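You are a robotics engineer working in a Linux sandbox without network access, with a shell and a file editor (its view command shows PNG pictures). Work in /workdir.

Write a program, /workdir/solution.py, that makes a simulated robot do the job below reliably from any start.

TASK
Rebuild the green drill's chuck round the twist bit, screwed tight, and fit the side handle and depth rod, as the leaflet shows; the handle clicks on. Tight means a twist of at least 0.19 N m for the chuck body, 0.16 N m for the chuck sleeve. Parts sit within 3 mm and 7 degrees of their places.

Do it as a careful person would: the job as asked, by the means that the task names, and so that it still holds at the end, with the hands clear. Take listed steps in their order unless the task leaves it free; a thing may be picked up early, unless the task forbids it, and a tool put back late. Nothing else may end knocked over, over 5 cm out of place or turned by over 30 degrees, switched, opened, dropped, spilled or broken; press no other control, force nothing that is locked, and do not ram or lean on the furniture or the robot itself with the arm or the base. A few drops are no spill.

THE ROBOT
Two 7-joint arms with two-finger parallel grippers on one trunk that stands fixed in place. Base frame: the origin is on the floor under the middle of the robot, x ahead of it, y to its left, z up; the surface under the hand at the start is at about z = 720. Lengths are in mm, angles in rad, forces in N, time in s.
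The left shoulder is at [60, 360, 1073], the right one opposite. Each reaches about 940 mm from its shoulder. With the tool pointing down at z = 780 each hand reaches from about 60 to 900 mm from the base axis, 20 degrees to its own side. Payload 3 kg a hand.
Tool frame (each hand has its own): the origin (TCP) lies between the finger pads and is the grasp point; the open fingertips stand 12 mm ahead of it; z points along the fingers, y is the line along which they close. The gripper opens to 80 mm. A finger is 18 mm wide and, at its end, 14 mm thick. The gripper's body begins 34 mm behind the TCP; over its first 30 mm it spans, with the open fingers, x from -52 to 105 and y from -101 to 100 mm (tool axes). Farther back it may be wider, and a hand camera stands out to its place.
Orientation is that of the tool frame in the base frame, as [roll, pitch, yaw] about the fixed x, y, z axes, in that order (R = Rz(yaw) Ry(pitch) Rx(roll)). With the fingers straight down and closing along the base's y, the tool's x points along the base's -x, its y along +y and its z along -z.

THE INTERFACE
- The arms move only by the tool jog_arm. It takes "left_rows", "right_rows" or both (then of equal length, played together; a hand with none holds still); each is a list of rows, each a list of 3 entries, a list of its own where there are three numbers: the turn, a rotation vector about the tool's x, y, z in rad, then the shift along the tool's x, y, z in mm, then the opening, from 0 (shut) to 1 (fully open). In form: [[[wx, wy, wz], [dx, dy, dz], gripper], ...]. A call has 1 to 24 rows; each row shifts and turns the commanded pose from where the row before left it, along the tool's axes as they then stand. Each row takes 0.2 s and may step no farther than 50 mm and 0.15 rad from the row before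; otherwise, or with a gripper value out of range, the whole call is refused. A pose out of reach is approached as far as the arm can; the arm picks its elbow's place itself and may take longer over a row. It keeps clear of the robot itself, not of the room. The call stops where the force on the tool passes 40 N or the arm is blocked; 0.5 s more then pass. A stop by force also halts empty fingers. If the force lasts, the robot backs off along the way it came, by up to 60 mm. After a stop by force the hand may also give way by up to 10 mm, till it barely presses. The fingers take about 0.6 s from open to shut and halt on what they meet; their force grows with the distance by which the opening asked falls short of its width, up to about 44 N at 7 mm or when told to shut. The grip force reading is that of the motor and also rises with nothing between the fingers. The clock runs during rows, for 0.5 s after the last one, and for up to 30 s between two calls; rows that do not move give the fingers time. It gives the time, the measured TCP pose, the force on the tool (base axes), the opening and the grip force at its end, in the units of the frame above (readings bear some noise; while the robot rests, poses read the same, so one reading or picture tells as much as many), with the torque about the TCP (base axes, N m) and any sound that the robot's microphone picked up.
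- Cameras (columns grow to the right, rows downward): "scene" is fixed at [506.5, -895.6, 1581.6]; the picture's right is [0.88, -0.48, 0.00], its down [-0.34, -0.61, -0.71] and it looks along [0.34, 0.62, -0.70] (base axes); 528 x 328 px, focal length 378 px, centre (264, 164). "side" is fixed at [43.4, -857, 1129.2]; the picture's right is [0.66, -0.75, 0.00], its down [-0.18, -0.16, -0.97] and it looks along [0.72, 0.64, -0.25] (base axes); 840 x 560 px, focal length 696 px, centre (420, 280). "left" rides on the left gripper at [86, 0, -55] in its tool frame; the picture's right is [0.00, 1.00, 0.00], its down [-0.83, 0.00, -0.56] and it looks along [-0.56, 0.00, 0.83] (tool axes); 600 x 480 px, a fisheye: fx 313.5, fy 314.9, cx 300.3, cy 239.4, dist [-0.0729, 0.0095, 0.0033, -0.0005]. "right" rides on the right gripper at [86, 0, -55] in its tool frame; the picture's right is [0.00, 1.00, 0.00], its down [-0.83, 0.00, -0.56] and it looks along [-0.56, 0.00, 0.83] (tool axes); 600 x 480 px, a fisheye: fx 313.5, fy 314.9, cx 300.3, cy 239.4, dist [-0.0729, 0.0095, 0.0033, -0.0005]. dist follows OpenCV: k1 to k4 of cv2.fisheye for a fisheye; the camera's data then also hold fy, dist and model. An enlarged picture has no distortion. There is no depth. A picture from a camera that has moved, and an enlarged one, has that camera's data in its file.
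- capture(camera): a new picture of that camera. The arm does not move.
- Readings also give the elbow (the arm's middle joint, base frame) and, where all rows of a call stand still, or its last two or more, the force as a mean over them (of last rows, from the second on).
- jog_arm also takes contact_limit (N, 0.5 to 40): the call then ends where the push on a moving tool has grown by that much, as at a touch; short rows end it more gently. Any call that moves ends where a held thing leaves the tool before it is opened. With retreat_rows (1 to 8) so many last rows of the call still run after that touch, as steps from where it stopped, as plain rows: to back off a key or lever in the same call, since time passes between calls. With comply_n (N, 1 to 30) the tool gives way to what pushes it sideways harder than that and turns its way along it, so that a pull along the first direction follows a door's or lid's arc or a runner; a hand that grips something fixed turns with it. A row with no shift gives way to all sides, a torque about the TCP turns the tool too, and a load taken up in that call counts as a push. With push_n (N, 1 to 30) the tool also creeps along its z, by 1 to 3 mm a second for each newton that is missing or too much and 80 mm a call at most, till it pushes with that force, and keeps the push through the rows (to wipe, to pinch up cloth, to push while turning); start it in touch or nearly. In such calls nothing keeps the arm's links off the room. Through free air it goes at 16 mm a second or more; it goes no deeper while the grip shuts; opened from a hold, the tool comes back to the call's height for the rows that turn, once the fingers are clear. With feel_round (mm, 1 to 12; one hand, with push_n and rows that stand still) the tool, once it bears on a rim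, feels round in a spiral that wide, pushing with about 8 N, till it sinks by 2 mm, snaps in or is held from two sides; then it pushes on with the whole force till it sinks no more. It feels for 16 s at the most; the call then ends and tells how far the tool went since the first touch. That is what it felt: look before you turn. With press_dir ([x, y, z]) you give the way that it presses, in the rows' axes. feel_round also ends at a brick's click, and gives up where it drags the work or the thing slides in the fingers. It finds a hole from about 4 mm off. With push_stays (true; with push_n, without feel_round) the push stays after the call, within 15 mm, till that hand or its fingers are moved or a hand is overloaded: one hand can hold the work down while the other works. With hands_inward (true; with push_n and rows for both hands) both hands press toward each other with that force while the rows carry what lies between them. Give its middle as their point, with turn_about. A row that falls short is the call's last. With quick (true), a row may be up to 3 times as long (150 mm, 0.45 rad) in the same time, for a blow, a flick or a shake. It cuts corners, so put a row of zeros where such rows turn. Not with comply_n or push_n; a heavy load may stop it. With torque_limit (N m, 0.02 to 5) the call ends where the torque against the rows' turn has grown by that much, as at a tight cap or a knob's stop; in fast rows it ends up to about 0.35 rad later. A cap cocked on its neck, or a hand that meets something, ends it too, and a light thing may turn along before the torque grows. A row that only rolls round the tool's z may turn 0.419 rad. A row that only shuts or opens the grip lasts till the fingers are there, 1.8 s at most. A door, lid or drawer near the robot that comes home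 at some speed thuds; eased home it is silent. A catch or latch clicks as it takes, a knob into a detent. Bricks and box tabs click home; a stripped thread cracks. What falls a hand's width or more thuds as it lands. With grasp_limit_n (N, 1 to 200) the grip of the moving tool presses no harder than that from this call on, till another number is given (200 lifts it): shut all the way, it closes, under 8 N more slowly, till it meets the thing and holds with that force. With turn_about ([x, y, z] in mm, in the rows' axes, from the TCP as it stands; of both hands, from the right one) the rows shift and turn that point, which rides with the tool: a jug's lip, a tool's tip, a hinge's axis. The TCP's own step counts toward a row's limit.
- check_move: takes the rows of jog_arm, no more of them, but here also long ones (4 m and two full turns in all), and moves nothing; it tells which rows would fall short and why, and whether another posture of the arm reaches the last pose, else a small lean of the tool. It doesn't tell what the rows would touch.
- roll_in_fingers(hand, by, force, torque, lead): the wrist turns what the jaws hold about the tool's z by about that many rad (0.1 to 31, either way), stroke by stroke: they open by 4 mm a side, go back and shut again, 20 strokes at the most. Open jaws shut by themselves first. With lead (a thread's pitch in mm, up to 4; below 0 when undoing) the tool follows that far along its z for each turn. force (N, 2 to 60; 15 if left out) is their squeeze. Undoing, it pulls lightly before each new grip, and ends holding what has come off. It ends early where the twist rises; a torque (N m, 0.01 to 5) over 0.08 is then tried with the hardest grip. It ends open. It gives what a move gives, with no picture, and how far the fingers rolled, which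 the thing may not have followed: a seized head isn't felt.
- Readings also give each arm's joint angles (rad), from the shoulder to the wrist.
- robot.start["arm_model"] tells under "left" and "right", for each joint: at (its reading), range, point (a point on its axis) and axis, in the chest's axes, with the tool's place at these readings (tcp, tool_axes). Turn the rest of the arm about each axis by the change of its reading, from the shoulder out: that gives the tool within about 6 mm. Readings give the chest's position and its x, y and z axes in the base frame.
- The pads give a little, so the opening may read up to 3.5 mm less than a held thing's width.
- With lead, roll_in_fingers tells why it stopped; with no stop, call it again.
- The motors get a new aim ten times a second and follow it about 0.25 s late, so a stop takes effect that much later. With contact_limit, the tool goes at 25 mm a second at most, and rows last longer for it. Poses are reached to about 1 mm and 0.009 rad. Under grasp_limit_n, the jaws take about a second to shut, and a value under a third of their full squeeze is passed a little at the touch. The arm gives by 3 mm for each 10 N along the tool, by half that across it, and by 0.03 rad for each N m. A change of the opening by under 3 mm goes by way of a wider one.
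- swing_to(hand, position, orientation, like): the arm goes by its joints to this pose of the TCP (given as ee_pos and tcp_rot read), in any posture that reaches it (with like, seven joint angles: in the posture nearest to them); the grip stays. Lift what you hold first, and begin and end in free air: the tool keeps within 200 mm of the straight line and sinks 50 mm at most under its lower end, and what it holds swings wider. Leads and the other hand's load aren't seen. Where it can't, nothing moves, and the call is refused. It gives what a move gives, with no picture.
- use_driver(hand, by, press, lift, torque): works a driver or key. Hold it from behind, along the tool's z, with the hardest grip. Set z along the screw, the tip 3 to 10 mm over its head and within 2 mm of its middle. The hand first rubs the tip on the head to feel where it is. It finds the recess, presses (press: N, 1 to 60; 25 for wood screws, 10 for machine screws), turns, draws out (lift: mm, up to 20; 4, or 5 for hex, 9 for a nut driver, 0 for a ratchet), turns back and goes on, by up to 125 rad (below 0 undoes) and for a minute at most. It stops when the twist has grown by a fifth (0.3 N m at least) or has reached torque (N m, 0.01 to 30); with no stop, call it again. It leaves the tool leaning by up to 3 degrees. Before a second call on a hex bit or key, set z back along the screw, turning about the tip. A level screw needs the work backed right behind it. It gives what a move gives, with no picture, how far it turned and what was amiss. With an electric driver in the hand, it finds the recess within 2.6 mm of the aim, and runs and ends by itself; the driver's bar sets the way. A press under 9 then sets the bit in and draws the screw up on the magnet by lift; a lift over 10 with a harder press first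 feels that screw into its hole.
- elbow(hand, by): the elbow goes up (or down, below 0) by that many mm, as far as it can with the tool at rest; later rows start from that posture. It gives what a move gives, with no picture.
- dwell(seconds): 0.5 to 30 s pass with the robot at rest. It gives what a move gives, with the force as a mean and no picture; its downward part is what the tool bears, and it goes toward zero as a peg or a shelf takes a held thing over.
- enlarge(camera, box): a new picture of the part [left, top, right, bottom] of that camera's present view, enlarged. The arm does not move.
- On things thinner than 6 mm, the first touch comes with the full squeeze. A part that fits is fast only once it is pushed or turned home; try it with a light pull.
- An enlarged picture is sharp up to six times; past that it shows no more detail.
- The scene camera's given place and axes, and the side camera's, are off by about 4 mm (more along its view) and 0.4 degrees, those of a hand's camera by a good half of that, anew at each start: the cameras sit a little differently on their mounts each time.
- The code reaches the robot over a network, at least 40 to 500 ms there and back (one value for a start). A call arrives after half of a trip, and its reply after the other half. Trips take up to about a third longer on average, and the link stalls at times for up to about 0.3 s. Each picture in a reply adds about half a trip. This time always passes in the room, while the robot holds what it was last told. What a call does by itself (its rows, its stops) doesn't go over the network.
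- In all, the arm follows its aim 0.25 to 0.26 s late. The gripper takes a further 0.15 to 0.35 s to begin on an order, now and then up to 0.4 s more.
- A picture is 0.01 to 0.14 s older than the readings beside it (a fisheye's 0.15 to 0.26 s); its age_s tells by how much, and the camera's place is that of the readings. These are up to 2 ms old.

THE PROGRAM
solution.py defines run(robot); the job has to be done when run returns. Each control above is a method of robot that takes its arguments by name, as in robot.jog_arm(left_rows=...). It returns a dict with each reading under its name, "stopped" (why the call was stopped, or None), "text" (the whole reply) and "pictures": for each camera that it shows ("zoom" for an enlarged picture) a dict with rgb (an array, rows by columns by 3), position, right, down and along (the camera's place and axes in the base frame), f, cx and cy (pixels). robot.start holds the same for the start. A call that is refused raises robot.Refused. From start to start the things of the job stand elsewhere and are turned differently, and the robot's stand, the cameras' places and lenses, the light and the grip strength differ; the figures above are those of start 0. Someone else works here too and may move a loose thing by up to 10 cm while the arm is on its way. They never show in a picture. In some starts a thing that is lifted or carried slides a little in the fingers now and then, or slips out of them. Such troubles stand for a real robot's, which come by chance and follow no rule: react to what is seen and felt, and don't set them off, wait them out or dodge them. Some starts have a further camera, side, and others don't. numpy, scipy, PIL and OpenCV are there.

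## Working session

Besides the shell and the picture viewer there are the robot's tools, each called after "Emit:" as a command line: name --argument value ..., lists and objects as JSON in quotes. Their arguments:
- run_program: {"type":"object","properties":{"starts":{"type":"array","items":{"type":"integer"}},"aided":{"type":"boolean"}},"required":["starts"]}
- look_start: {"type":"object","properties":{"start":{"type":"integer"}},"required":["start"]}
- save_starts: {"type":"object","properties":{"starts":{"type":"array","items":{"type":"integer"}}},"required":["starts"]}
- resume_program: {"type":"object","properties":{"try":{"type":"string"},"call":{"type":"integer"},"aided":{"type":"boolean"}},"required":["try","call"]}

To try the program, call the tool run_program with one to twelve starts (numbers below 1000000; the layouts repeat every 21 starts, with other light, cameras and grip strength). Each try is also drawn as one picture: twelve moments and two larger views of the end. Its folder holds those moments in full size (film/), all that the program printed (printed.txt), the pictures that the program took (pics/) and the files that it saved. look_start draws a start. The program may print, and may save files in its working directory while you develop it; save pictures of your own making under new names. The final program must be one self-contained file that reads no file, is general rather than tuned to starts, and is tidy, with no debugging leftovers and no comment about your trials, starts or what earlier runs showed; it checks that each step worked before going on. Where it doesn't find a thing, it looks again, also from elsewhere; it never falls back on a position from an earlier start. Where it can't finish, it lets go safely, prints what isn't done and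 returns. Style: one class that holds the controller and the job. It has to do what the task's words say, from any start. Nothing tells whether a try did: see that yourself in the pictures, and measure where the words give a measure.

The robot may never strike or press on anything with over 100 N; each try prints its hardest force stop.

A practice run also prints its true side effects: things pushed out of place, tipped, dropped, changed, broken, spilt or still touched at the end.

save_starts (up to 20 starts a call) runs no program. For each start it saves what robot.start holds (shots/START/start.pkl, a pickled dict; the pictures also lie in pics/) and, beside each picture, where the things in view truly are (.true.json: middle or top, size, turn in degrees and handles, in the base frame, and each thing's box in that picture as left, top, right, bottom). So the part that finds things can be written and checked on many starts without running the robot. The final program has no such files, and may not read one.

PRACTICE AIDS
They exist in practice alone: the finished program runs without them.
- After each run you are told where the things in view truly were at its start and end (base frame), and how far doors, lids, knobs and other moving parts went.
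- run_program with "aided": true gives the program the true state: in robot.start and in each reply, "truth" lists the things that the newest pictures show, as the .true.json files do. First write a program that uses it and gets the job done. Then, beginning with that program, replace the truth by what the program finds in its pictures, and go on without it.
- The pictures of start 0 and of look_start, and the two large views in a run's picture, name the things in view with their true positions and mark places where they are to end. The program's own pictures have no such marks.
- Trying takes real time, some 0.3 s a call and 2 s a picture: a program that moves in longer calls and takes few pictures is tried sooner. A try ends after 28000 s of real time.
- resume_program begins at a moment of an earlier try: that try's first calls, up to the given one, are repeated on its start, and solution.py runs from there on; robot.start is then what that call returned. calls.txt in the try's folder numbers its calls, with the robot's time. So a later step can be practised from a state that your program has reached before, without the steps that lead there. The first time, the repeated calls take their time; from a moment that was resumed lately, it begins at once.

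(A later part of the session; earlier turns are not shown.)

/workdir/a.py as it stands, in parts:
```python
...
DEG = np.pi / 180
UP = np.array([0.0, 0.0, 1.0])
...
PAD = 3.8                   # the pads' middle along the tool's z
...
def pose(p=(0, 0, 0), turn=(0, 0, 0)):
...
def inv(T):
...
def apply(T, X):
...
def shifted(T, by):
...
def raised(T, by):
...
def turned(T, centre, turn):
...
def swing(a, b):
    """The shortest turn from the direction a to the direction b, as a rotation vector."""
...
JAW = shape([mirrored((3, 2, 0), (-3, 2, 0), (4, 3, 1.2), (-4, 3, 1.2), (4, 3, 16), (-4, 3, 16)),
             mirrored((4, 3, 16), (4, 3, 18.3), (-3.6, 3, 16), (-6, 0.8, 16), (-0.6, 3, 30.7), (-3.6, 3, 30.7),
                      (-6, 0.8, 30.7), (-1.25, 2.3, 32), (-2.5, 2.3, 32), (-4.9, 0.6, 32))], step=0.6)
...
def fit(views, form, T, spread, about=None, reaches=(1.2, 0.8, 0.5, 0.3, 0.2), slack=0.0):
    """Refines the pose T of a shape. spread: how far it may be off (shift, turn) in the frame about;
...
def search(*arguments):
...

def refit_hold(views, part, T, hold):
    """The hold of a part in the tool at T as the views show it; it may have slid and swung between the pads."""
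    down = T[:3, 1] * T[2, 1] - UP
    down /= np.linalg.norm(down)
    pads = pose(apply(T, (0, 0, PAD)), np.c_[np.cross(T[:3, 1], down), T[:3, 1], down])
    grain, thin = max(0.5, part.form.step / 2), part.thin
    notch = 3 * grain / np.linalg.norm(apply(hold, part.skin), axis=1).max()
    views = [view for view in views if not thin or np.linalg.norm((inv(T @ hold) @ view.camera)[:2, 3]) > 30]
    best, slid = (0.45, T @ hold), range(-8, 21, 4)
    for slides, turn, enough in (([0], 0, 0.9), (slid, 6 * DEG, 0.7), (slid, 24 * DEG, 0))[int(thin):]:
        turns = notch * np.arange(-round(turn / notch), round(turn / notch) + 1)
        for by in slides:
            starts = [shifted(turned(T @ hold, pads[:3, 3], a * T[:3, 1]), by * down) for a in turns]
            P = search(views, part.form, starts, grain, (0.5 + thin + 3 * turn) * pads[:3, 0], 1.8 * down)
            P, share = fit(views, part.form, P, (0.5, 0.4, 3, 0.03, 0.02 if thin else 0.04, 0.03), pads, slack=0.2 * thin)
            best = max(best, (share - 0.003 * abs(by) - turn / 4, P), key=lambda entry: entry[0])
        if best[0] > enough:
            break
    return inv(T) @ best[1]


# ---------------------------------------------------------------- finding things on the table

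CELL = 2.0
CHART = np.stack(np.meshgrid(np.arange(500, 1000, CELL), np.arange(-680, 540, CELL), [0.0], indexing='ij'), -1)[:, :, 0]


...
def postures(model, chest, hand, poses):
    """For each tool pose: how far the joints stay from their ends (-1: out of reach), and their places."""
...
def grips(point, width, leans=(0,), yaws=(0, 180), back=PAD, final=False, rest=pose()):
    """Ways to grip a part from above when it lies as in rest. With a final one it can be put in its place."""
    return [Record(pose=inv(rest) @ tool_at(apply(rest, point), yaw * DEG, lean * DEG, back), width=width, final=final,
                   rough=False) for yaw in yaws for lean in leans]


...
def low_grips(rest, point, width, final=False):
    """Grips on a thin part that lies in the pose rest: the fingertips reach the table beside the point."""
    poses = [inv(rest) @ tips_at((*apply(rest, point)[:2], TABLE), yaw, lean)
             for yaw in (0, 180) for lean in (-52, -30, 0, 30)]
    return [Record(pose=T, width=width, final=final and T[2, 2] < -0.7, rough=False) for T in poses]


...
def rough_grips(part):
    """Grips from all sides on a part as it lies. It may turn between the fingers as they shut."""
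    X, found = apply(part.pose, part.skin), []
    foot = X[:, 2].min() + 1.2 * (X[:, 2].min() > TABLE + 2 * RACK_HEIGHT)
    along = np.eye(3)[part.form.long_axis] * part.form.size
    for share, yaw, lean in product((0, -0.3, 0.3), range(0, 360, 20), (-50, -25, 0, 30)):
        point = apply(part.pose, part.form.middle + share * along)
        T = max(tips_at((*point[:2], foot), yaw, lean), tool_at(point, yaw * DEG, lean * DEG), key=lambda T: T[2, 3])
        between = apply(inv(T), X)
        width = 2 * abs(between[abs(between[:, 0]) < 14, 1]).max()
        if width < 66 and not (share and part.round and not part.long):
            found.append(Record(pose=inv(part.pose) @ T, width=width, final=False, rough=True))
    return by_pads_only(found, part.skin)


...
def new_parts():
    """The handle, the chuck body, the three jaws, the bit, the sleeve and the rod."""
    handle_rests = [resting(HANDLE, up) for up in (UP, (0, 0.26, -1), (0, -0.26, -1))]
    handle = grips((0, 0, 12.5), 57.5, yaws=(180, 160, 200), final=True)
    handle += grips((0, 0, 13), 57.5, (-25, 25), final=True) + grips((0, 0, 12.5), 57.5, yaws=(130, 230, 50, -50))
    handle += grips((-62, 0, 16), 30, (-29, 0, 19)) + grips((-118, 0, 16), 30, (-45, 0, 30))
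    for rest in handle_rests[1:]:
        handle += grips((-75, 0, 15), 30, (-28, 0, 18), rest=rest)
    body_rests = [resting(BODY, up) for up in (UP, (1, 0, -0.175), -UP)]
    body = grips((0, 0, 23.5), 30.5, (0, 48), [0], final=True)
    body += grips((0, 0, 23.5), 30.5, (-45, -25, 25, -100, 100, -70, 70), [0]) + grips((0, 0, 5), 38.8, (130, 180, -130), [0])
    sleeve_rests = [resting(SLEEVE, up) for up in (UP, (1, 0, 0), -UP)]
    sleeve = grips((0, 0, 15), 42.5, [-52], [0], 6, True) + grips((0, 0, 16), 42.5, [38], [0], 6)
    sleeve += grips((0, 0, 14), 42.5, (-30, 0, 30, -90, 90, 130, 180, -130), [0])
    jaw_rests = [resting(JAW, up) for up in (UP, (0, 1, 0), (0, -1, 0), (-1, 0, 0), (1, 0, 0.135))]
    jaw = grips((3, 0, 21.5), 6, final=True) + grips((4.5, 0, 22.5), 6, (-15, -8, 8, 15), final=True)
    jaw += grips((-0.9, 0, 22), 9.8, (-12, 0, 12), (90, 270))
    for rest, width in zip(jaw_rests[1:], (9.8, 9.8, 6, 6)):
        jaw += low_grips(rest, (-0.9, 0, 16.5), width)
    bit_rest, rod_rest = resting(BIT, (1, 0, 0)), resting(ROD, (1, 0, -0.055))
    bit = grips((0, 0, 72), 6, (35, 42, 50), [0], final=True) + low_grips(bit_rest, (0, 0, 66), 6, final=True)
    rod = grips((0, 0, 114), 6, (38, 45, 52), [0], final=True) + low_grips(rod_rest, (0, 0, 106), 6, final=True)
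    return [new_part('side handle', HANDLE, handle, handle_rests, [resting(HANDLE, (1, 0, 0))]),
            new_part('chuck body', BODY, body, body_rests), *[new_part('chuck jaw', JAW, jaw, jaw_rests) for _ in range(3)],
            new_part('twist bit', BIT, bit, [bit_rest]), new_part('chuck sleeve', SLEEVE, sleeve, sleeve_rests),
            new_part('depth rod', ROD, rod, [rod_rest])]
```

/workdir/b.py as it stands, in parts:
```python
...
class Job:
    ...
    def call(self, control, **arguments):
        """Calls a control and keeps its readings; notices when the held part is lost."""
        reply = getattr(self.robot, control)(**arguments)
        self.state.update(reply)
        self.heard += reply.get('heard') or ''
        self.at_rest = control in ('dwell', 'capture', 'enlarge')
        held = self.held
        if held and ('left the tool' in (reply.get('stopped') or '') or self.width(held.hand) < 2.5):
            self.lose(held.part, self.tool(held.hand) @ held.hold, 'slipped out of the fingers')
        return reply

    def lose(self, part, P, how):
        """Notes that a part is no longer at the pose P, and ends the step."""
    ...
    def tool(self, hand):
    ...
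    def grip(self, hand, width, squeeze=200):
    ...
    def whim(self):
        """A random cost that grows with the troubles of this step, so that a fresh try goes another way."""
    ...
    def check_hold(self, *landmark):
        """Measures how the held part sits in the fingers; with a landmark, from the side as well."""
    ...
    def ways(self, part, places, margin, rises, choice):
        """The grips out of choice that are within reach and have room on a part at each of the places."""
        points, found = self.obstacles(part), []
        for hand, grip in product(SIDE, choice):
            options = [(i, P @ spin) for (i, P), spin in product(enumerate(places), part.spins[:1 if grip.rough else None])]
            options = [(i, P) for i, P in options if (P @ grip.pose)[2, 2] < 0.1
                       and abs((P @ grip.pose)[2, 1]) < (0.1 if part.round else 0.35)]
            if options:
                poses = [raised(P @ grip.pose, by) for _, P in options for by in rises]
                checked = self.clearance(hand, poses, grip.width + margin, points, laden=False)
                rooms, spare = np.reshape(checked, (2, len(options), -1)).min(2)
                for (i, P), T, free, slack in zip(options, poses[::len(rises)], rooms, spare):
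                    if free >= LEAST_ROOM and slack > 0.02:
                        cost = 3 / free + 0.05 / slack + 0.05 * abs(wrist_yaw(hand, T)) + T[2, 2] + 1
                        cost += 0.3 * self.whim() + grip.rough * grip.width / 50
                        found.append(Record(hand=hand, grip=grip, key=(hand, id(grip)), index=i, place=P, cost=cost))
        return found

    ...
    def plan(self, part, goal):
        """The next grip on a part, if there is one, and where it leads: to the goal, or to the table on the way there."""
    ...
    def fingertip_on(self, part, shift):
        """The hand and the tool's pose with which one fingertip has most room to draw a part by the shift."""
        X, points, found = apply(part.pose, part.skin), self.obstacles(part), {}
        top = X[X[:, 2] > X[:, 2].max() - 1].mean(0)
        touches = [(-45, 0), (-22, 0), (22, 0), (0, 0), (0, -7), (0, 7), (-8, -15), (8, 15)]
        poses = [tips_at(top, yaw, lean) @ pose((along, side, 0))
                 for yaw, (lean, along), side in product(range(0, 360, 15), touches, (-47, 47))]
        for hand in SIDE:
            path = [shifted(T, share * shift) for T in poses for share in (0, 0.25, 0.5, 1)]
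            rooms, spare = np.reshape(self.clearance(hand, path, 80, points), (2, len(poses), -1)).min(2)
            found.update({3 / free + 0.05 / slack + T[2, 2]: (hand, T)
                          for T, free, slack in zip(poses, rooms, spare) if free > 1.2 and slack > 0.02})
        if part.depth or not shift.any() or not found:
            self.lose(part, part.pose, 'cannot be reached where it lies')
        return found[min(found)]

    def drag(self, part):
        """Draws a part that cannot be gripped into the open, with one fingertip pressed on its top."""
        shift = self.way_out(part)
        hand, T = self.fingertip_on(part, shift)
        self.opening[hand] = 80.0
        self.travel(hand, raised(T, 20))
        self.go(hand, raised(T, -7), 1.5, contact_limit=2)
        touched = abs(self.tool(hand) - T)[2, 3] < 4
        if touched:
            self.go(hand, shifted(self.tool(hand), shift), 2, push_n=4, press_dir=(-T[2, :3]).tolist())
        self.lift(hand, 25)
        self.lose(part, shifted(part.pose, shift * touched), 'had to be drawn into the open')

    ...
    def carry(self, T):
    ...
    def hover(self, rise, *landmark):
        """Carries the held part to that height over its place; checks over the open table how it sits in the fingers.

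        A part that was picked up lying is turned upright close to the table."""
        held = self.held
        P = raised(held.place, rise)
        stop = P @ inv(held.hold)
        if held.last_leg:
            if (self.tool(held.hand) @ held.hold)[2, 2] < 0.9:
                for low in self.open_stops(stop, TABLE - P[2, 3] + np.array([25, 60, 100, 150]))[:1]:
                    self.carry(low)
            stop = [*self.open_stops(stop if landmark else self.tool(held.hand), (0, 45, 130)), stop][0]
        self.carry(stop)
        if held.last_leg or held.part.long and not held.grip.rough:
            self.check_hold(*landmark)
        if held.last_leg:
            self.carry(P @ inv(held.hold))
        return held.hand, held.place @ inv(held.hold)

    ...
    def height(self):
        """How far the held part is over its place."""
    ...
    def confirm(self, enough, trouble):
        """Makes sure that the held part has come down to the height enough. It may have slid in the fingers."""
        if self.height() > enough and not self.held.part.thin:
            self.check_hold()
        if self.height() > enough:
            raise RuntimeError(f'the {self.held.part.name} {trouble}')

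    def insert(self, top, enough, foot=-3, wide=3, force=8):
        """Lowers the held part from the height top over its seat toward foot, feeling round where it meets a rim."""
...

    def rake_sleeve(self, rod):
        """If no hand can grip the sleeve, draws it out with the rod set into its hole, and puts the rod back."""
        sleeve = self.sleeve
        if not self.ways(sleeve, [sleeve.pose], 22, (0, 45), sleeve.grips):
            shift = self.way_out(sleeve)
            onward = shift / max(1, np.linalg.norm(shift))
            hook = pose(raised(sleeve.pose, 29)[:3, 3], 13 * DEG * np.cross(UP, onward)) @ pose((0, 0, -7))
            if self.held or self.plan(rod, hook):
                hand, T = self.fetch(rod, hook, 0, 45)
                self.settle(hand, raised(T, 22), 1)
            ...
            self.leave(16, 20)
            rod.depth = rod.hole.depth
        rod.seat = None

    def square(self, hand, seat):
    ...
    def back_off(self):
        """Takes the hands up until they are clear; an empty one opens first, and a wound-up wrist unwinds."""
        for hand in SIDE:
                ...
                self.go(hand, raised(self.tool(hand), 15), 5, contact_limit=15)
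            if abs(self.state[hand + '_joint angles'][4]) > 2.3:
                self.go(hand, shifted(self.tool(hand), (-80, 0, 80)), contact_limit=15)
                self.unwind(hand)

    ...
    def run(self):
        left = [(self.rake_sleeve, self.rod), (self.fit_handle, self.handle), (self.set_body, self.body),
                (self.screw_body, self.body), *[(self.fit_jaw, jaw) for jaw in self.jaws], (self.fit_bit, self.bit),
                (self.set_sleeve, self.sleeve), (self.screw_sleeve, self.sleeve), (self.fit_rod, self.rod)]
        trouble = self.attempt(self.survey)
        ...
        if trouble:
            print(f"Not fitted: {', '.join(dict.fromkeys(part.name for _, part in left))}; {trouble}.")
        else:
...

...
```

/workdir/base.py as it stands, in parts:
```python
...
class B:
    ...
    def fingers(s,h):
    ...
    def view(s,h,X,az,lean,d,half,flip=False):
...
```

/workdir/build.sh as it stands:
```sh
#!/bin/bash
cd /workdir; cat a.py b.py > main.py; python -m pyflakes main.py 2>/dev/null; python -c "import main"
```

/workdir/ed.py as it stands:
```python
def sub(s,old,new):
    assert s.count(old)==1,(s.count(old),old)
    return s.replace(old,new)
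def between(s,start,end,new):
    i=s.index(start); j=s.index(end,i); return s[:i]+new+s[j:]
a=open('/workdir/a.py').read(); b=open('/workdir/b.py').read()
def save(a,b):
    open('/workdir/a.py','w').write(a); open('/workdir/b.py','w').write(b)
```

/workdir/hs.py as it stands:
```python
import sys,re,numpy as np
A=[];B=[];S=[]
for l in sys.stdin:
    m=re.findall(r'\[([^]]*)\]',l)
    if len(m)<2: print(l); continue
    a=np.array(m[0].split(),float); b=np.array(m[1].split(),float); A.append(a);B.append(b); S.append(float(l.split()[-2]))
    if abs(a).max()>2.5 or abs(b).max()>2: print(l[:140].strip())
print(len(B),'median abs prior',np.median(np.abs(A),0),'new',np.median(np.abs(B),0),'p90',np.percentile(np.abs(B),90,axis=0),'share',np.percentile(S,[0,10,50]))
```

```bash
cd /workdir; cat > tmp/e10b.py <<'EOF'
import sys; sys.path.insert(0,'/workdir')
from ed import *
a=sub(a,"""                   rough=False) for yaw in yaws for lean in leans]""","""                   rough=False, cost=0) for yaw in yaws for lean in leans]""")
a=sub(a,'''    """Grips on a thin part that lies in the pose rest: the fingertips reach the table beside the point."""''',
'''    """Less firm grips on a thin part that lies in the pose rest: the fingertips reach the table beside the point."""''')
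a=sub(a,"T[2, 2] < -0.7, rough=False) for","T[2, 2] < -0.7, rough=False, cost=1) for")
a=sub(a,"final=False, rough=True))","final=False, rough=True, cost=width / 50))")
b=sub(b,"cost += 0.3 * self.whim() + grip.rough * grip.width / 50","cost += grip.cost + 0.3 * self.whim()")
a=sub(a,"grips((-0.9, 0, 22), 9.8","grips((-1.8, 0, 22), 9.8")
a=between(a,"def refit_hold","# ---------------------------------------------------------------- finding things",'''def refit_hold(views, part, T, hold):
    """The hold of a part in the tool at T as the views show it; it may have slid and swung between the pads.

    A jaw is seen edge on, which does not show a swing."""
    down = T[:3, 1] * T[2, 1] - UP
    down /= np.linalg.norm(down)
    pads = pose(apply(T, (0, 0, PAD)), np.c_[np.cross(T[:3, 1], down), T[:3, 1], down])
    grain, thin, swings = max(0.5, part.form.step / 2), part.thin, part.form is not JAW
    notch = 3 * grain / np.linalg.norm(apply(hold, part.skin), axis=1).max()
    spread = (0.5 * swings, 0.4, 3, 0.03, 0.02 if thin else 0.04 * swings, 0.03)
    views = [view for view in views if not thin or np.linalg.norm((inv(T @ hold) @ view.camera)[:2, 3]) > 30]
    best, slid = (0.45, T @ hold), range(-8, 21, 4)
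    stages = (([0], 0, 0.9), (slid, 6 * DEG, 0.7), (slid, 24 * DEG, 0))[int(thin):] if swings else [(slid, 0, 0)]
    for slides, turn, enough in stages:
        turns = notch * np.arange(-round(turn / notch), round(turn / notch) + 1)
        for by in slides:
            starts = [shifted(turned(T @ hold, pads[:3, 3], a * T[:3, 1]), by * down) for a in turns]
            P = search(views, part.form, starts, grain, (spread[0] + thin + 3 * turn) * pads[:3, 0], 1.8 * down)
            P, share = fit(views, part.form, P, spread, pads, slack=0.2 * thin)
            best = max(best, (share - 0.003 * abs(by) - turn / 4, P), key=lambda entry: entry[0])
        if best[0] > enough:
            break
    return inv(T) @ best[1]


''')
b=sub(b,"""        if held.last_leg:
            self.carry(P @ inv(held.hold))
        return held.hand, held.place @ inv(held.hold)
""","""        T = held.place @ inv(held.hold)
        if held.last_leg and self.postures(held.hand, [raised(T, 6), raised(T, 18)])[0].min() < 0:
            held.last_leg = False
            raise RuntimeError(f'the {held.part.name} has turned too far in the fingers')
        if held.last_leg:
            self.carry(raised(T, rise))
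        return held.hand, T
""")
b=sub(b,"""            if abs(self.state[hand + '_joint angles'][4]) > 2.3:
""","""            elbow, wrist = self.state[hand + '_joint angles'][3:5]
            if elbow < 0.5 or abs(wrist) > 2.3:
""")
b=sub(b,"an empty one opens first, and a wound-up wrist unwinds.","an empty one opens first. A stretched or wound-up arm swings home.")
b=sub(b,'''        if self.height() > enough and not self.held.part.thin:
            self.check_hold()
        if self.height() > enough:
            raise RuntimeError(f'the {self.held.part.name} {trouble}')''','''        held = self.held
        if self.height() > enough and not held.part.thin:
            self.check_hold()
        if self.height() > enough or np.linalg.norm((self.tool(held.hand) @ held.hold - held.place)[:2, 3]) > 6:
            raise RuntimeError(f'the {held.part.name} {trouble}')''')
b=sub(b,"Makes sure that the held part has come down to the height enough. It may have slid in the fingers.","Makes sure that the held part has come down over its place to the height enough; it may have slid.")
b=sub(b,"""        if part.depth or not shift.any() or not found:
            self.lose(part, part.pose, 'cannot be reached where it lies')
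        return found[min(found)]
""","""        return found[min(found)] if found and shift.any() and not part.depth else None
""")
b=sub(b,"has most room to draw a part by the shift.","has most room to draw a part by the shift, or None.")
b=sub(b,"""        hand, T = self.fingertip_on(part, shift)
""","""        hand, T = self.fingertip_on(part, shift) or self.lose(part, part.pose, 'cannot be reached where it lies')
""")
b=sub(b,'''    def rake_sleeve(self, rod):
        """If no hand can grip the sleeve, draws it out with the rod set into its hole, and puts the rod back."""
        sleeve = self.sleeve
''','''    def rake_sleeve(self, sleeve, rod):
        """If no finger can get at the sleeve, draws it out with the rod set into its hole, and puts the rod back."""
''')
b=sub(b,"            if self.held or self.plan(rod, hook):","            if not self.fingertip_on(sleeve, shift) and (self.held or self.plan(rod, hook)):")
b=sub(b,"""            rod.depth = rod.hole.depth
""","""            rod.depth = rod.hole.depth
            self.lose(sleeve, sleeve.pose, 'had to be raked into the open')
""")
b=sub(b,"""        left = [(self.rake_sleeve, self.rod), (self.fit_handle, self.handle), (self.set_body, self.body),
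                (self.screw_body, self.body), *[(self.fit_jaw, jaw) for jaw in self.jaws], (self.fit_bit, self.bit),
""","""        rake = (self.rake_sleeve, self.sleeve, self.rod)
        left = [rake, (self.fit_handle, self.handle), (self.set_body, self.body), (self.screw_body, self.body),
                *[(self.fit_jaw, jaw) for jaw in self.jaws], (self.fit_bit, self.bit), rake,
""")
b=sub(b,"for _, part in left))","for _, part, *_ in left))")
save(a,b)
EOF
python tmp/e10b.py && ./build.sh;  python h1.py jaw runs/028* runs/035* runs/036* > tmp/hj.txt; python hs.py < tmp/hj.txt; grep -h "  plan" runs/03[56]*/log.txt | grep True | sed 's/  */ /g' | awk '{n=NF; if ($(n-1)>1.0) print $2,$3,$4,$6,$(n-1)}' | sort | uniq -c | sort -k6 -n -r | head -20; python k2.py | tail -14
```

```text
5_start75 194 jaw lean8 prior [ 0.1  0.7 -0.7] new [ 0.1  0.6 -2.3] tilt0.4 true 0 flip1 0.13 0.72 0.2s
6_start91 163 jaw lean12 prior [ 2.   0.  -1.4] new [ 2.   0.  -2.6] tilt0.7 true 3 flip0 0.2 0.88 0.2s
91 median abs prior [0.2 0.2 0.4] new [0.2 0.3 0.4] p90 [0.8 0.6 1. ] share [0.43 0.63 0.83]
      1 chuck jaw left 5 1.62
      1 chuck jaw right 9 1.45
      1 chuck jaw left 5 1.39
      1 chuck jaw left 5 1.26
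      2 chuck jaw left 5 1.19
      1 chuck jaw left 5 1.15
      1 chuck jaw right 5 1.14
      1 chuck jaw left 5 1.10
      1 chuck jaw right 4 1.07
      1 chuck jaw right 8 1.04
028_start71 574 left [ 0.8 -0.6  4.9] [  1.   -0.9 -29.3]  err[-0.2  0.4  1. ]
028_start74 519 right [-0.9 -0.1  3.7] [  0.4  -0.5 -30.1]  err[ 0.1  0.3 -0.4]
028_start77 428 left [0.2 0.8 4.6] [  0.4   0.3 -30.7]  err[ 0.2  0.  -0.7]
035_start65 414 left [0.2 0.7 4.1] [  0.3   0.  -30.1]  err[0.8 0.4 0.4]
035_start67 534 left [ 0.  -1.3  5.9] [ -1.2  -1.7 -30.6]  err[ 0.3 -0.  -0.1]
035_start70 394 left [ 0.1 -0.5  3.3] [ -0.4   0.1 -30.1]  err[0.1 0.5 0.1]
035_start72 389 left [-0.  -0.6  4.4] [  0.6   0.3 -31.1]  err[ 0.5 -0.1 -0.7]
035_start75 411 left [-0.4 -1.3  4.6] [  0.4  -0.6 -29.9]  err[0.7 0.2 0.3]
035_start76 381 left [ 0.6 -0.6  5.1] [ -1.8  -0.2 -30. ]  err[ 0.2  0.4 -0.2]
035_start78 421 left [-0.6  0.8  4.6] [-1.2  0.5 -0.1] MISS err[ 0.3  0.5 -0.2]
035_start78 439 left [ 7.7  2.5 -9.4] [  8.8   1.6 -47.4]  err[ 16.5   3.  -32.6]
035_start78 680 right [-0.  -0.   3.8] [  0.4  -0.2 -30.8]  err[ 0.6 -0.1 -0.2]
035_start80 471 left [0.1 0.7 4.7] [  1.2  -0.7 -30.4]  err[ 0.7 -0.2 -0.3]
035_start82 396 left [ 0.1 -0.6  3.4] [ -0.9  -0.5 -30.3]  err[ 0.2 -0.2  0. ]
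```

Emit:
run_program --starts '[95,96,97,98,99,100,101,102,103,104,109,130]' --aided true

```text
start 95: the program ran to its end; ended at 872 s after 433 calls; force stops 0; side effects: none; picture: runs/037_start95/film.png
truly, at the start (base frame, mm): chuck jaw middle [775.0, 181.0, 761.0], turned -90.0 degrees; chuck jaw middle [775.0, 131.0, 761.0], turned -90.0 degrees; chuck jaw middle [775.0, 81.0, 761.0], turned -90.0 degrees; lacing twist bit middle [825.0, 130.0, 772.0], turned -90.0 degrees; depth rod middle [825.0, 70.0, 787.0], turned -90.0 degrees; side handle middle [686.0, 201.0, 735.0], turned 80.0 degrees; chuck body middle [625.0, -142.0, 736.0], turned 52.0 degrees; chuck sleeve middle [701.0, -424.0, 738.0], turned -42.0 degrees; spare burr middle [825.0, 190.0, 756.0], turned -90.0 degrees
truly, at the end (base frame, mm): chuck jaw middle [786.0, -123.0, 978.0], turned 52.0 degrees; chuck jaw middle [772.0, -128.0, 978.0], turned 173.0 degrees; chuck jaw middle [783.0, -137.0, 978.0], turned -68.0 degrees; lacing twist bit middle [780.0, -130.0, 1009.0], turned -48.0 degrees; depth rod middle [780.0, -170.0, 969.0], turned -29.0 degrees; side handle middle [779.0, -85.0, 933.0], turned -89.0 degrees; chuck body middle [780.0, -130.0, 961.0], turned 52.0 degrees; chuck sleeve middle [780.0, -130.0, 973.0], turned 140.0 degrees
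#409 t=816.3 Trouble: the left hand has no free way.
#409 t=816.3 Trouble: the left hand has no free way.
#433 t=871.6 The chuck is rebuilt and tight; the side handle and the depth rod are on.

start 96: the program ran to its end; ended at 1278 s after 580 calls; force stops 0; side effects: none; picture: runs/037_start96/film.png
truly, at the start (base frame, mm): chuck jaw middle [775.0, 181.0, 761.0], turned -90.0 degrees; chuck jaw middle [775.0, 131.0, 761.0], turned -90.0 degrees; chuck jaw middle [775.0, 81.0, 761.0], turned -90.0 degrees; lacing twist bit middle [825.0, 130.0, 772.0], turned -90.0 degrees; depth rod middle [825.0, 70.0, 787.0], turned -90.0 degrees; side handle middle [636.0, -136.0, 735.0], turned 127.0 degrees; chuck body middle [753.0, -532.0, 736.0], turned 97.0 degrees; chuck sleeve middle [594.0, -376.0, 738.0], turned -44.0 degrees
truly, at the end (base frame, mm): chuck jaw middle [779.0, -121.0, 978.0], turned 97.0 degrees; chuck jaw middle [774.0, -135.0, 978.0], turned -143.0 degrees; chuck jaw middle [787.0, -133.0, 978.0], turned -23.0 degrees; lacing twist bit middle [780.0, -130.0, 1009.0], turned -66.0 degrees; depth rod middle [780.0, -170.0, 969.0], turned 135.0 degrees; side handle middle [780.0, -85.0, 933.0], turned -89.0 degrees; chuck body middle [780.0, -130.0, 961.0], turned 97.0 degrees; chuck sleeve middle [780.0, -130.0, 973.0], turned -128.0 degrees
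#371 t=827.8 Trouble: the left hand has no free way.
#371 t=827.8 Trouble: the left hand has no free way.
#371 t=827.8 Trouble: the left hand has no free way.
#386 t=0 Trouble: the depth rod is not where it was.
#433 t=968.6 Trouble: the depth rod slipped out of the fingers.
#459 t=1021.7 Trouble: the depth rod slipped out of the fingers.
#502 t=1110.1 Trouble: the depth rod slipped out of the fingers.
#531 t=1171.1 Trouble: the depth rod had to be moved into the open.
#580 t=1277.9 The chuck is rebuilt and tight; the side handle and the depth rod are on.

start 97: the program ran to its end; ended at 889 s after 486 calls; force stops 0; side effects: none; picture: runs/037_start97/film.png
truly, at the start (base frame, mm): chuck jaw middle [775.0, 231.0, 761.0], turned -90.0 degrees; chuck jaw middle [775.0, 181.0, 761.0], turned -90.0 degrees; chuck jaw middle [775.0, 131.0, 761.0], turned -90.0 degrees; lacing twist bit middle [825.0, 180.0, 772.0], turned -90.0 degrees; depth rod middle [825.0, 120.0, 787.0], turned -90.0 degrees; side handle middle [660.0, 17.0, 735.0], turned 107.0 degrees; chuck body middle [631.0, -243.0, 736.0], turned -27.0 degrees; chuck sleeve middle [757.0, -411.0, 738.0], turned -129.0 degrees; spare burr middle [825.0, 240.0, 756.0], turned -90.0 degrees
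truly, at the end (base frame, mm): chuck jaw middle [779.0, -72.0, 978.0], turned 96.0 degrees; chuck jaw middle [773.0, -84.0, 978.0], turned -145.0 degrees; chuck jaw middle [788.0, -83.0, 978.0], turned -24.0 degrees; lacing twist bit middle [780.0, -79.0, 1009.0], turned -43.0 degrees; depth rod middle [781.0, -120.0, 969.0], turned 36.0 degrees; side handle middle [780.0, -35.0, 933.0], turned -90.0 degrees; chuck body middle [780.0, -80.0, 961.0], turned -24.0 degrees; chuck sleeve middle [780.0, -80.0, 974.0], turned -112.0 degrees
#393 t=730.3 Trouble: the depth rod slipped out of the fingers.
#419 t=779.6 Trouble: the depth rod slipped out of the fingers.
#445 t=822.3 Trouble: the depth rod slipped out of the fingers.
#486 t=889.4 The chuck is rebuilt and tight; the side handle and the depth rod are on.

start 98: the program ran to its end; ended at 955 s after 471 calls; force stops 0; side effects: none; picture: runs/037_start98/film.png
truly, at the start (base frame, mm): chuck jaw middle [775.0, 181.0, 761.0], turned -90.0 degrees; chuck jaw middle [775.0, 131.0, 761.0], turned -90.0 degrees; chuck jaw middle [775.0, 81.0, 761.0], turned -90.0 degrees; lacing twist bit middle [825.0, 130.0, 772.0], turned -90.0 degrees; depth rod middle [825.0, 70.0, 787.0], turned -90.0 degrees; side handle middle [689.0, 27.0, 735.0], turned 86.0 degrees; chuck body middle [740.0, -367.0, 736.0], turned 119.0 degrees; chuck sleeve middle [596.0, -234.0, 738.0], turned -113.0 degrees
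truly, at the end (base frame, mm): chuck jaw middle [784.0, -123.0, 978.0], turned 59.0 degrees; chuck jaw middle [772.0, -129.0, 978.0], turned 178.0 degrees; chuck jaw middle [784.0, -137.0, 978.0], turned -62.0 degrees; lacing twist bit middle [780.0, -130.0, 1009.0], turned -127.0 degrees; depth rod middle [779.0, -170.0, 969.0], turned -32.0 degrees; side handle middle [782.0, -85.0, 933.0], turned -92.0 degrees; chuck body middle [780.0, -130.0, 961.0], turned 58.0 degrees; chuck sleeve middle [780.0, -130.0, 973.0], turned -164.0 degrees
#93 t=144.9 Trouble: the chuck body slipped out of the fingers.
#272 t=521.9 Trouble: the twist bit slipped out of the fingers.
#446 t=898.9 Trouble: the left hand has no free way.
#471 t=954.5 The chuck is rebuilt and tight; the side handle and the depth rod are on.

start 99: the program ran to its end; ended at 932 s after 489 calls; force stops 0; side effects: none; picture: runs/037_start99/film.png
truly, at the start (base frame, mm): chuck jaw middle [775.0, 281.0, 761.0], turned -90.0 degrees; chuck jaw middle [775.0, 231.0, 761.0], turned -90.0 degrees; chuck jaw middle [775.0, 181.0, 761.0], turned -90.0 degrees; lacing twist bit middle [825.0, 230.0, 772.0], turned -90.0 degrees; depth rod middle [825.0, 170.0, 787.0], turned -90.0 degrees; side handle middle [665.0, 261.0, 735.0], turned 130.0 degrees; chuck body middle [701.0, -249.0, 736.0], turned 173.0 degrees; chuck sleeve middle [637.0, -325.0, 738.0], turned 10.0 degrees
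truly, at the end (base frame, mm): chuck jaw middle [787.0, -26.0, 978.0], turned 25.0 degrees; chuck jaw middle [773.0, -25.0, 978.0], turned 147.0 degrees; chuck jaw middle [780.0, -38.0, 978.0], turned -93.0 degrees; lacing twist bit middle [780.0, -30.0, 1009.0], turned -33.0 degrees; depth rod middle [780.0, -70.0, 969.0], turned -9.0 degrees; side handle middle [780.0, 15.0, 933.0], turned -90.0 degrees; chuck body middle [780.0, -30.0, 961.0], turned 27.0 degrees; chuck sleeve middle [780.0, -30.0, 973.0], turned -23.0 degrees
#80 t=0 Trouble: the chuck body is not where it was.
#203 t=0 Trouble: the chuck jaw is not where it was.
#275 t=492.9 Trouble: the chuck jaw slipped out of the fingers.
#489 t=931.7 The chuck is rebuilt and tight; the side handle and the depth rod are on.

start 100: the program ran to its end; ended at 756 s after 408 calls; force stops 0; side effects: none; picture: runs/037_start100/film.png
truly, at the start (base frame, mm): chuck jaw middle [775.0, 181.0, 761.0], turned -90.0 degrees; chuck jaw middle [775.0, 131.0, 761.0], turned -90.0 degrees; chuck jaw middle [775.0, 81.0, 761.0], turned -90.0 degrees; lacing twist bit middle [825.0, 130.0, 772.0], turned -90.0 degrees; depth rod middle [825.0, 70.0, 787.0], turned -90.0 degrees; side handle middle [671.0, 128.0, 735.0], turned 105.0 degrees; chuck body middle [631.0, -190.0, 736.0], turned -43.0 degrees; chuck sleeve middle [765.0, -365.0, 738.0], turned -19.0 degrees; drill leaflet middle [955.0, -394.0, 853.0], turned -103.0 degrees; spare burr middle [825.0, 190.0, 756.0], turned -90.0 degrees
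truly, at the end (base frame, mm): chuck jaw middle [784.0, -123.0, 978.0], turned 62.0 degrees; chuck jaw middle [772.0, -130.0, 978.0], turned -179.0 degrees; chuck jaw middle [784.0, -137.0, 978.0], turned -59.0 degrees; lacing twist bit middle [780.0, -130.0, 1009.0], turned -70.0 degrees; depth rod middle [781.0, -170.0, 969.0], turned -28.0 degrees; side handle middle [778.0, -85.0, 933.0], turned -88.0 degrees; chuck body middle [780.0, -130.0, 961.0], turned -59.0 degrees; chuck sleeve middle [780.0, -130.0, 973.0], turned -8.0 degrees
#408 t=755.7 The chuck is rebuilt and tight; the side handle and the depth rod are on.

start 101: the program ran to its end; ended at 1013 s after 464 calls; force stops 0; side effects: none; picture: runs/037_start101/film.png
truly, at the start (base frame, mm): chuck jaw middle [775.0, 281.0, 761.0], turned -90.0 degrees; chuck jaw middle [775.0, 231.0, 761.0], turned -90.0 degrees; chuck jaw middle [775.0, 181.0, 761.0], turned -90.0 degrees; lacing twist bit middle [825.0, 230.0, 772.0], turned -90.0 degrees; depth rod middle [825.0, 170.0, 787.0], turned -90.0 degrees; side handle middle [654.0, 251.0, 735.0], turned 164.0 degrees; chuck body middle [639.0, -261.0, 736.0], turned 17.0 degrees; chuck sleeve middle [789.0, -290.0, 738.0], turned -114.0 degrees
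truly, at the end (base frame, mm): chuck jaw middle [788.0, -27.0, 978.0], turned 19.0 degrees; chuck jaw middle [774.0, -25.0, 978.0], turned 139.0 degrees; chuck jaw middle [779.0, -38.0, 978.0], turned -100.0 degrees; lacing twist bit middle [780.0, -30.0, 1009.0], turned -41.0 degrees; depth rod middle [781.0, -70.0, 969.0], turned -9.0 degrees; side handle middle [779.0, 15.0, 933.0], turned -89.0 degrees; chuck body middle [780.0, -30.0, 961.0], turned 20.0 degrees; chuck sleeve middle [780.0, -30.0, 973.0], turned 105.0 degrees
#154 t=299.8 Trouble: the chuck jaw slipped out of the fingers.
#307 t=639.3 Trouble: the chuck sleeve slipped out of the fingers.
#464 t=1012.9 The chuck is rebuilt and tight; the side handle and the depth rod are on.

start 102: the program ran to its end; ended at 1044 s after 486 calls; force stops 0; side effects: none; picture: runs/037_start102/film.png
truly, at the start (base frame, mm): chuck jaw middle [775.0, 181.0, 761.0], turned -90.0 degrees; chuck jaw middle [775.0, 131.0, 761.0], turned -90.0 degrees; chuck jaw middle [775.0, 81.0, 761.0], turned -90.0 degrees; lacing twist bit middle [825.0, 130.0, 772.0], turned -90.0 degrees; depth rod middle [825.0, 70.0, 787.0], turned -90.0 degrees; side handle middle [688.0, 287.0, 735.0], turned 92.0 degrees; chuck body middle [614.0, -34.0, 736.0], turned 1.0 degrees; chuck sleeve middle [674.0, -278.0, 738.0], turned 107.0 degrees
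truly, at the end (base frame, mm): chuck jaw middle [788.0, -130.0, 978.0], turned 2.0 degrees; chuck jaw middle [776.0, -123.0, 978.0], turned 121.0 degrees; chuck jaw middle [776.0, -137.0, 978.0], turned -119.0 degrees; lacing twist bit middle [780.0, -130.0, 1009.0], turned -60.0 degrees; depth rod middle [781.0, -170.0, 969.0], turned -30.0 degrees; side handle middle [780.0, -85.0, 933.0], turned -89.0 degrees; chuck body middle [780.0, -130.0, 961.0], turned 1.0 degrees; chuck sleeve middle [780.0, -130.0, 973.0], turned 44.0 degrees
#55 t=0 Trouble: the side handle is not where it was.
#211 t=411.9 Trouble: the chuck jaw slipped out of the fingers.
#263 t=515.9 Trouble: the chuck jaw slipped out of the fingers.
#334 t=674.5 Trouble: the chuck sleeve slipped out of the fingers.
#463 t=988.9 Trouble: the left hand has no free way.
#486 t=1044.2 The chuck is rebuilt and tight; the side handle and the depth rod are on.

start 103: the program ran to its end; ended at 1037 s after 469 calls; force stops 0; side effects: none; picture: runs/037_start103/film.png
truly, at the start (base frame, mm): chuck jaw middle [775.0, 231.0, 761.0], turned -90.0 degrees; chuck jaw middle [775.0, 181.0, 761.0], turned -90.0 degrees; chuck jaw middle [775.0, 131.0, 761.0], turned -90.0 degrees; lacing twist bit middle [825.0, 180.0, 772.0], turned -90.0 degrees; depth rod middle [825.0, 120.0, 787.0], turned -90.0 degrees; side handle middle [630.0, -24.0, 735.0], turned 120.0 degrees; chuck body middle [584.0, -280.0, 736.0], turned -53.0 degrees; chuck sleeve middle [779.0, -388.0, 738.0], turned 49.0 degrees
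truly, at the end (base frame, mm): chuck jaw middle [783.0, -72.0, 978.0], turned 67.0 degrees; chuck jaw middle [772.0, -81.0, 978.0], turned -172.0 degrees; chuck jaw middle [785.0, -87.0, 978.0], turned -52.0 degrees; lacing twist bit middle [780.0, -80.0, 1009.0], turned -28.0 degrees; depth rod middle [781.0, -120.0, 969.0], turned 32.0 degrees; side handle middle [779.0, -35.0, 933.0], turned -89.0 degrees; chuck body middle [780.0, -80.0, 961.0], turned -52.0 degrees; chuck sleeve middle [780.0, -80.0, 973.0], turned 67.0 degrees
#123 t=246.0 Trouble: the chuck jaw slipped out of the fingers.
#391 t=869.0 Trouble: the depth rod slipped out of the fingers.
#418 t=929.9 Trouble: the depth rod had to be moved into the open.
#469 t=1036.5 The chuck is rebuilt and tight; the side handle and the depth rod are on.

start 104: the program ran to its end; ended at 834 s after 438 calls; force stops 0; side effects: none; picture: runs/037_start104/film.png
truly, at the start (base frame, mm): chuck jaw middle [775.0, 281.0, 761.0], turned -90.0 degrees; chuck jaw middle [775.0, 231.0, 761.0], turned -90.0 degrees; chuck jaw middle [775.0, 181.0, 761.0], turned -90.0 degrees; lacing twist bit middle [825.0, 230.0, 772.0], turned -90.0 degrees; depth rod middle [825.0, 170.0, 787.0], turned -90.0 degrees; side handle middle [822.0, 76.0, 735.0], turned 13.0 degrees; chuck body middle [700.0, -173.0, 736.0], turned -74.0 degrees; chuck sleeve middle [591.0, -185.0, 738.0], turned -120.0 degrees
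truly, at the end (base frame, mm): chuck jaw middle [786.0, -24.0, 978.0], turned 46.0 degrees; chuck jaw middle [772.0, -28.0, 978.0], turned 166.0 degrees; chuck jaw middle [782.0, -38.0, 978.0], turned -74.0 degrees; lacing twist bit middle [780.0, -30.0, 1009.0], turned -17.0 degrees; depth rod middle [780.0, -69.0, 969.0], turned -11.0 degrees; side handle middle [781.0, 15.0, 933.0], turned -91.0 degrees; chuck body middle [780.0, -30.0, 961.0], turned -74.0 degrees; chuck sleeve middle [780.0, -30.0, 973.0], turned 177.0 degrees
#41 t=76.7 Trouble: the side handle had to be drawn into the open.
#438 t=834.4 The chuck is rebuilt and tight; the side handle and the depth rod are on.

start 109: the program ran to its end; ended at 1101 s after 484 calls; force stops 0; side effects: none; picture: runs/037_start109/film.png
truly, at the start (base frame, mm): chuck jaw middle [775.0, 231.0, 761.0], turned -90.0 degrees; chuck jaw middle [775.0, 181.0, 761.0], turned -90.0 degrees; chuck jaw middle [775.0, 131.0, 761.0], turned -90.0 degrees; lacing twist bit middle [825.0, 180.0, 772.0], turned -90.0 degrees; depth rod middle [825.0, 120.0, 787.0], turned -90.0 degrees; side handle middle [647.0, -77.0, 735.0], turned -56.0 degrees; chuck body middle [797.0, -317.0, 736.0], turned 0.0 degrees; chuck sleeve middle [882.0, -126.0, 738.0], turned 10.0 degrees; spare burr middle [825.0, 240.0, 756.0], turned -90.0 degrees
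truly, at the end (base frame, mm): chuck jaw middle [784.0, -73.0, 978.0], turned 61.0 degrees; chuck jaw middle [772.0, -80.0, 978.0], turned -179.0 degrees; chuck jaw middle [784.0, -87.0, 978.0], turned -59.0 degrees; lacing twist bit middle [780.0, -81.0, 1009.0], turned -39.0 degrees; depth rod middle [780.0, -120.0, 969.0], turned -18.0 degrees; side handle middle [780.0, -35.0, 933.0], turned -90.0 degrees; chuck body middle [780.0, -80.0, 961.0], turned -59.0 degrees; chuck sleeve middle [780.0, -80.0, 973.0], turned 44.0 degrees
#63 t=0 Trouble: the chuck sleeve had to be raked into the open.
#484 t=1100.8 The chuck is rebuilt and tight; the side handle and the depth rod are on.

start 130: the program ran to its end; ended at 1001 s after 511 calls; force stops 0; side effects: none; picture: runs/037_start130/film.png
truly, at the start (base frame, mm): chuck jaw middle [775.0, 231.0, 761.0], turned -90.0 degrees; chuck jaw middle [775.0, 181.0, 761.0], turned -90.0 degrees; chuck jaw middle [775.0, 131.0, 761.0], turned -90.0 degrees; lacing twist bit middle [825.0, 180.0, 772.0], turned -90.0 degrees; depth rod middle [825.0, 120.0, 787.0], turned -90.0 degrees; side handle middle [647.0, -77.0, 735.0], turned -56.0 degrees; chuck body middle [797.0, -317.0, 736.0], turned 0.0 degrees; chuck sleeve middle [882.0, -126.0, 738.0], turned 10.0 degrees; spare burr middle [825.0, 240.0, 756.0], turned -90.0 degrees
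truly, at the end (base frame, mm): chuck jaw middle [784.0, -73.0, 978.0], turned 61.0 degrees; chuck jaw middle [772.0, -80.0, 978.0], turned -180.0 degrees; chuck jaw middle [784.0, -87.0, 978.0], turned -60.0 degrees; lacing twist bit middle [780.0, -80.0, 1009.0], turned -41.0 degrees; depth rod middle [780.0, -120.0, 969.0], turned -15.0 degrees; side handle middle [779.0, -35.0, 933.0], turned -89.0 degrees; chuck body middle [780.0, -80.0, 961.0], turned -60.0 degrees; chuck sleeve middle [780.0, -80.0, 973.0], turned 69.0 degrees
#67 t=0 Trouble: the chuck sleeve had to be raked into the open.
#511 t=1001.1 The chuck is rebuilt and tight; the side handle and the depth rod are on.
```

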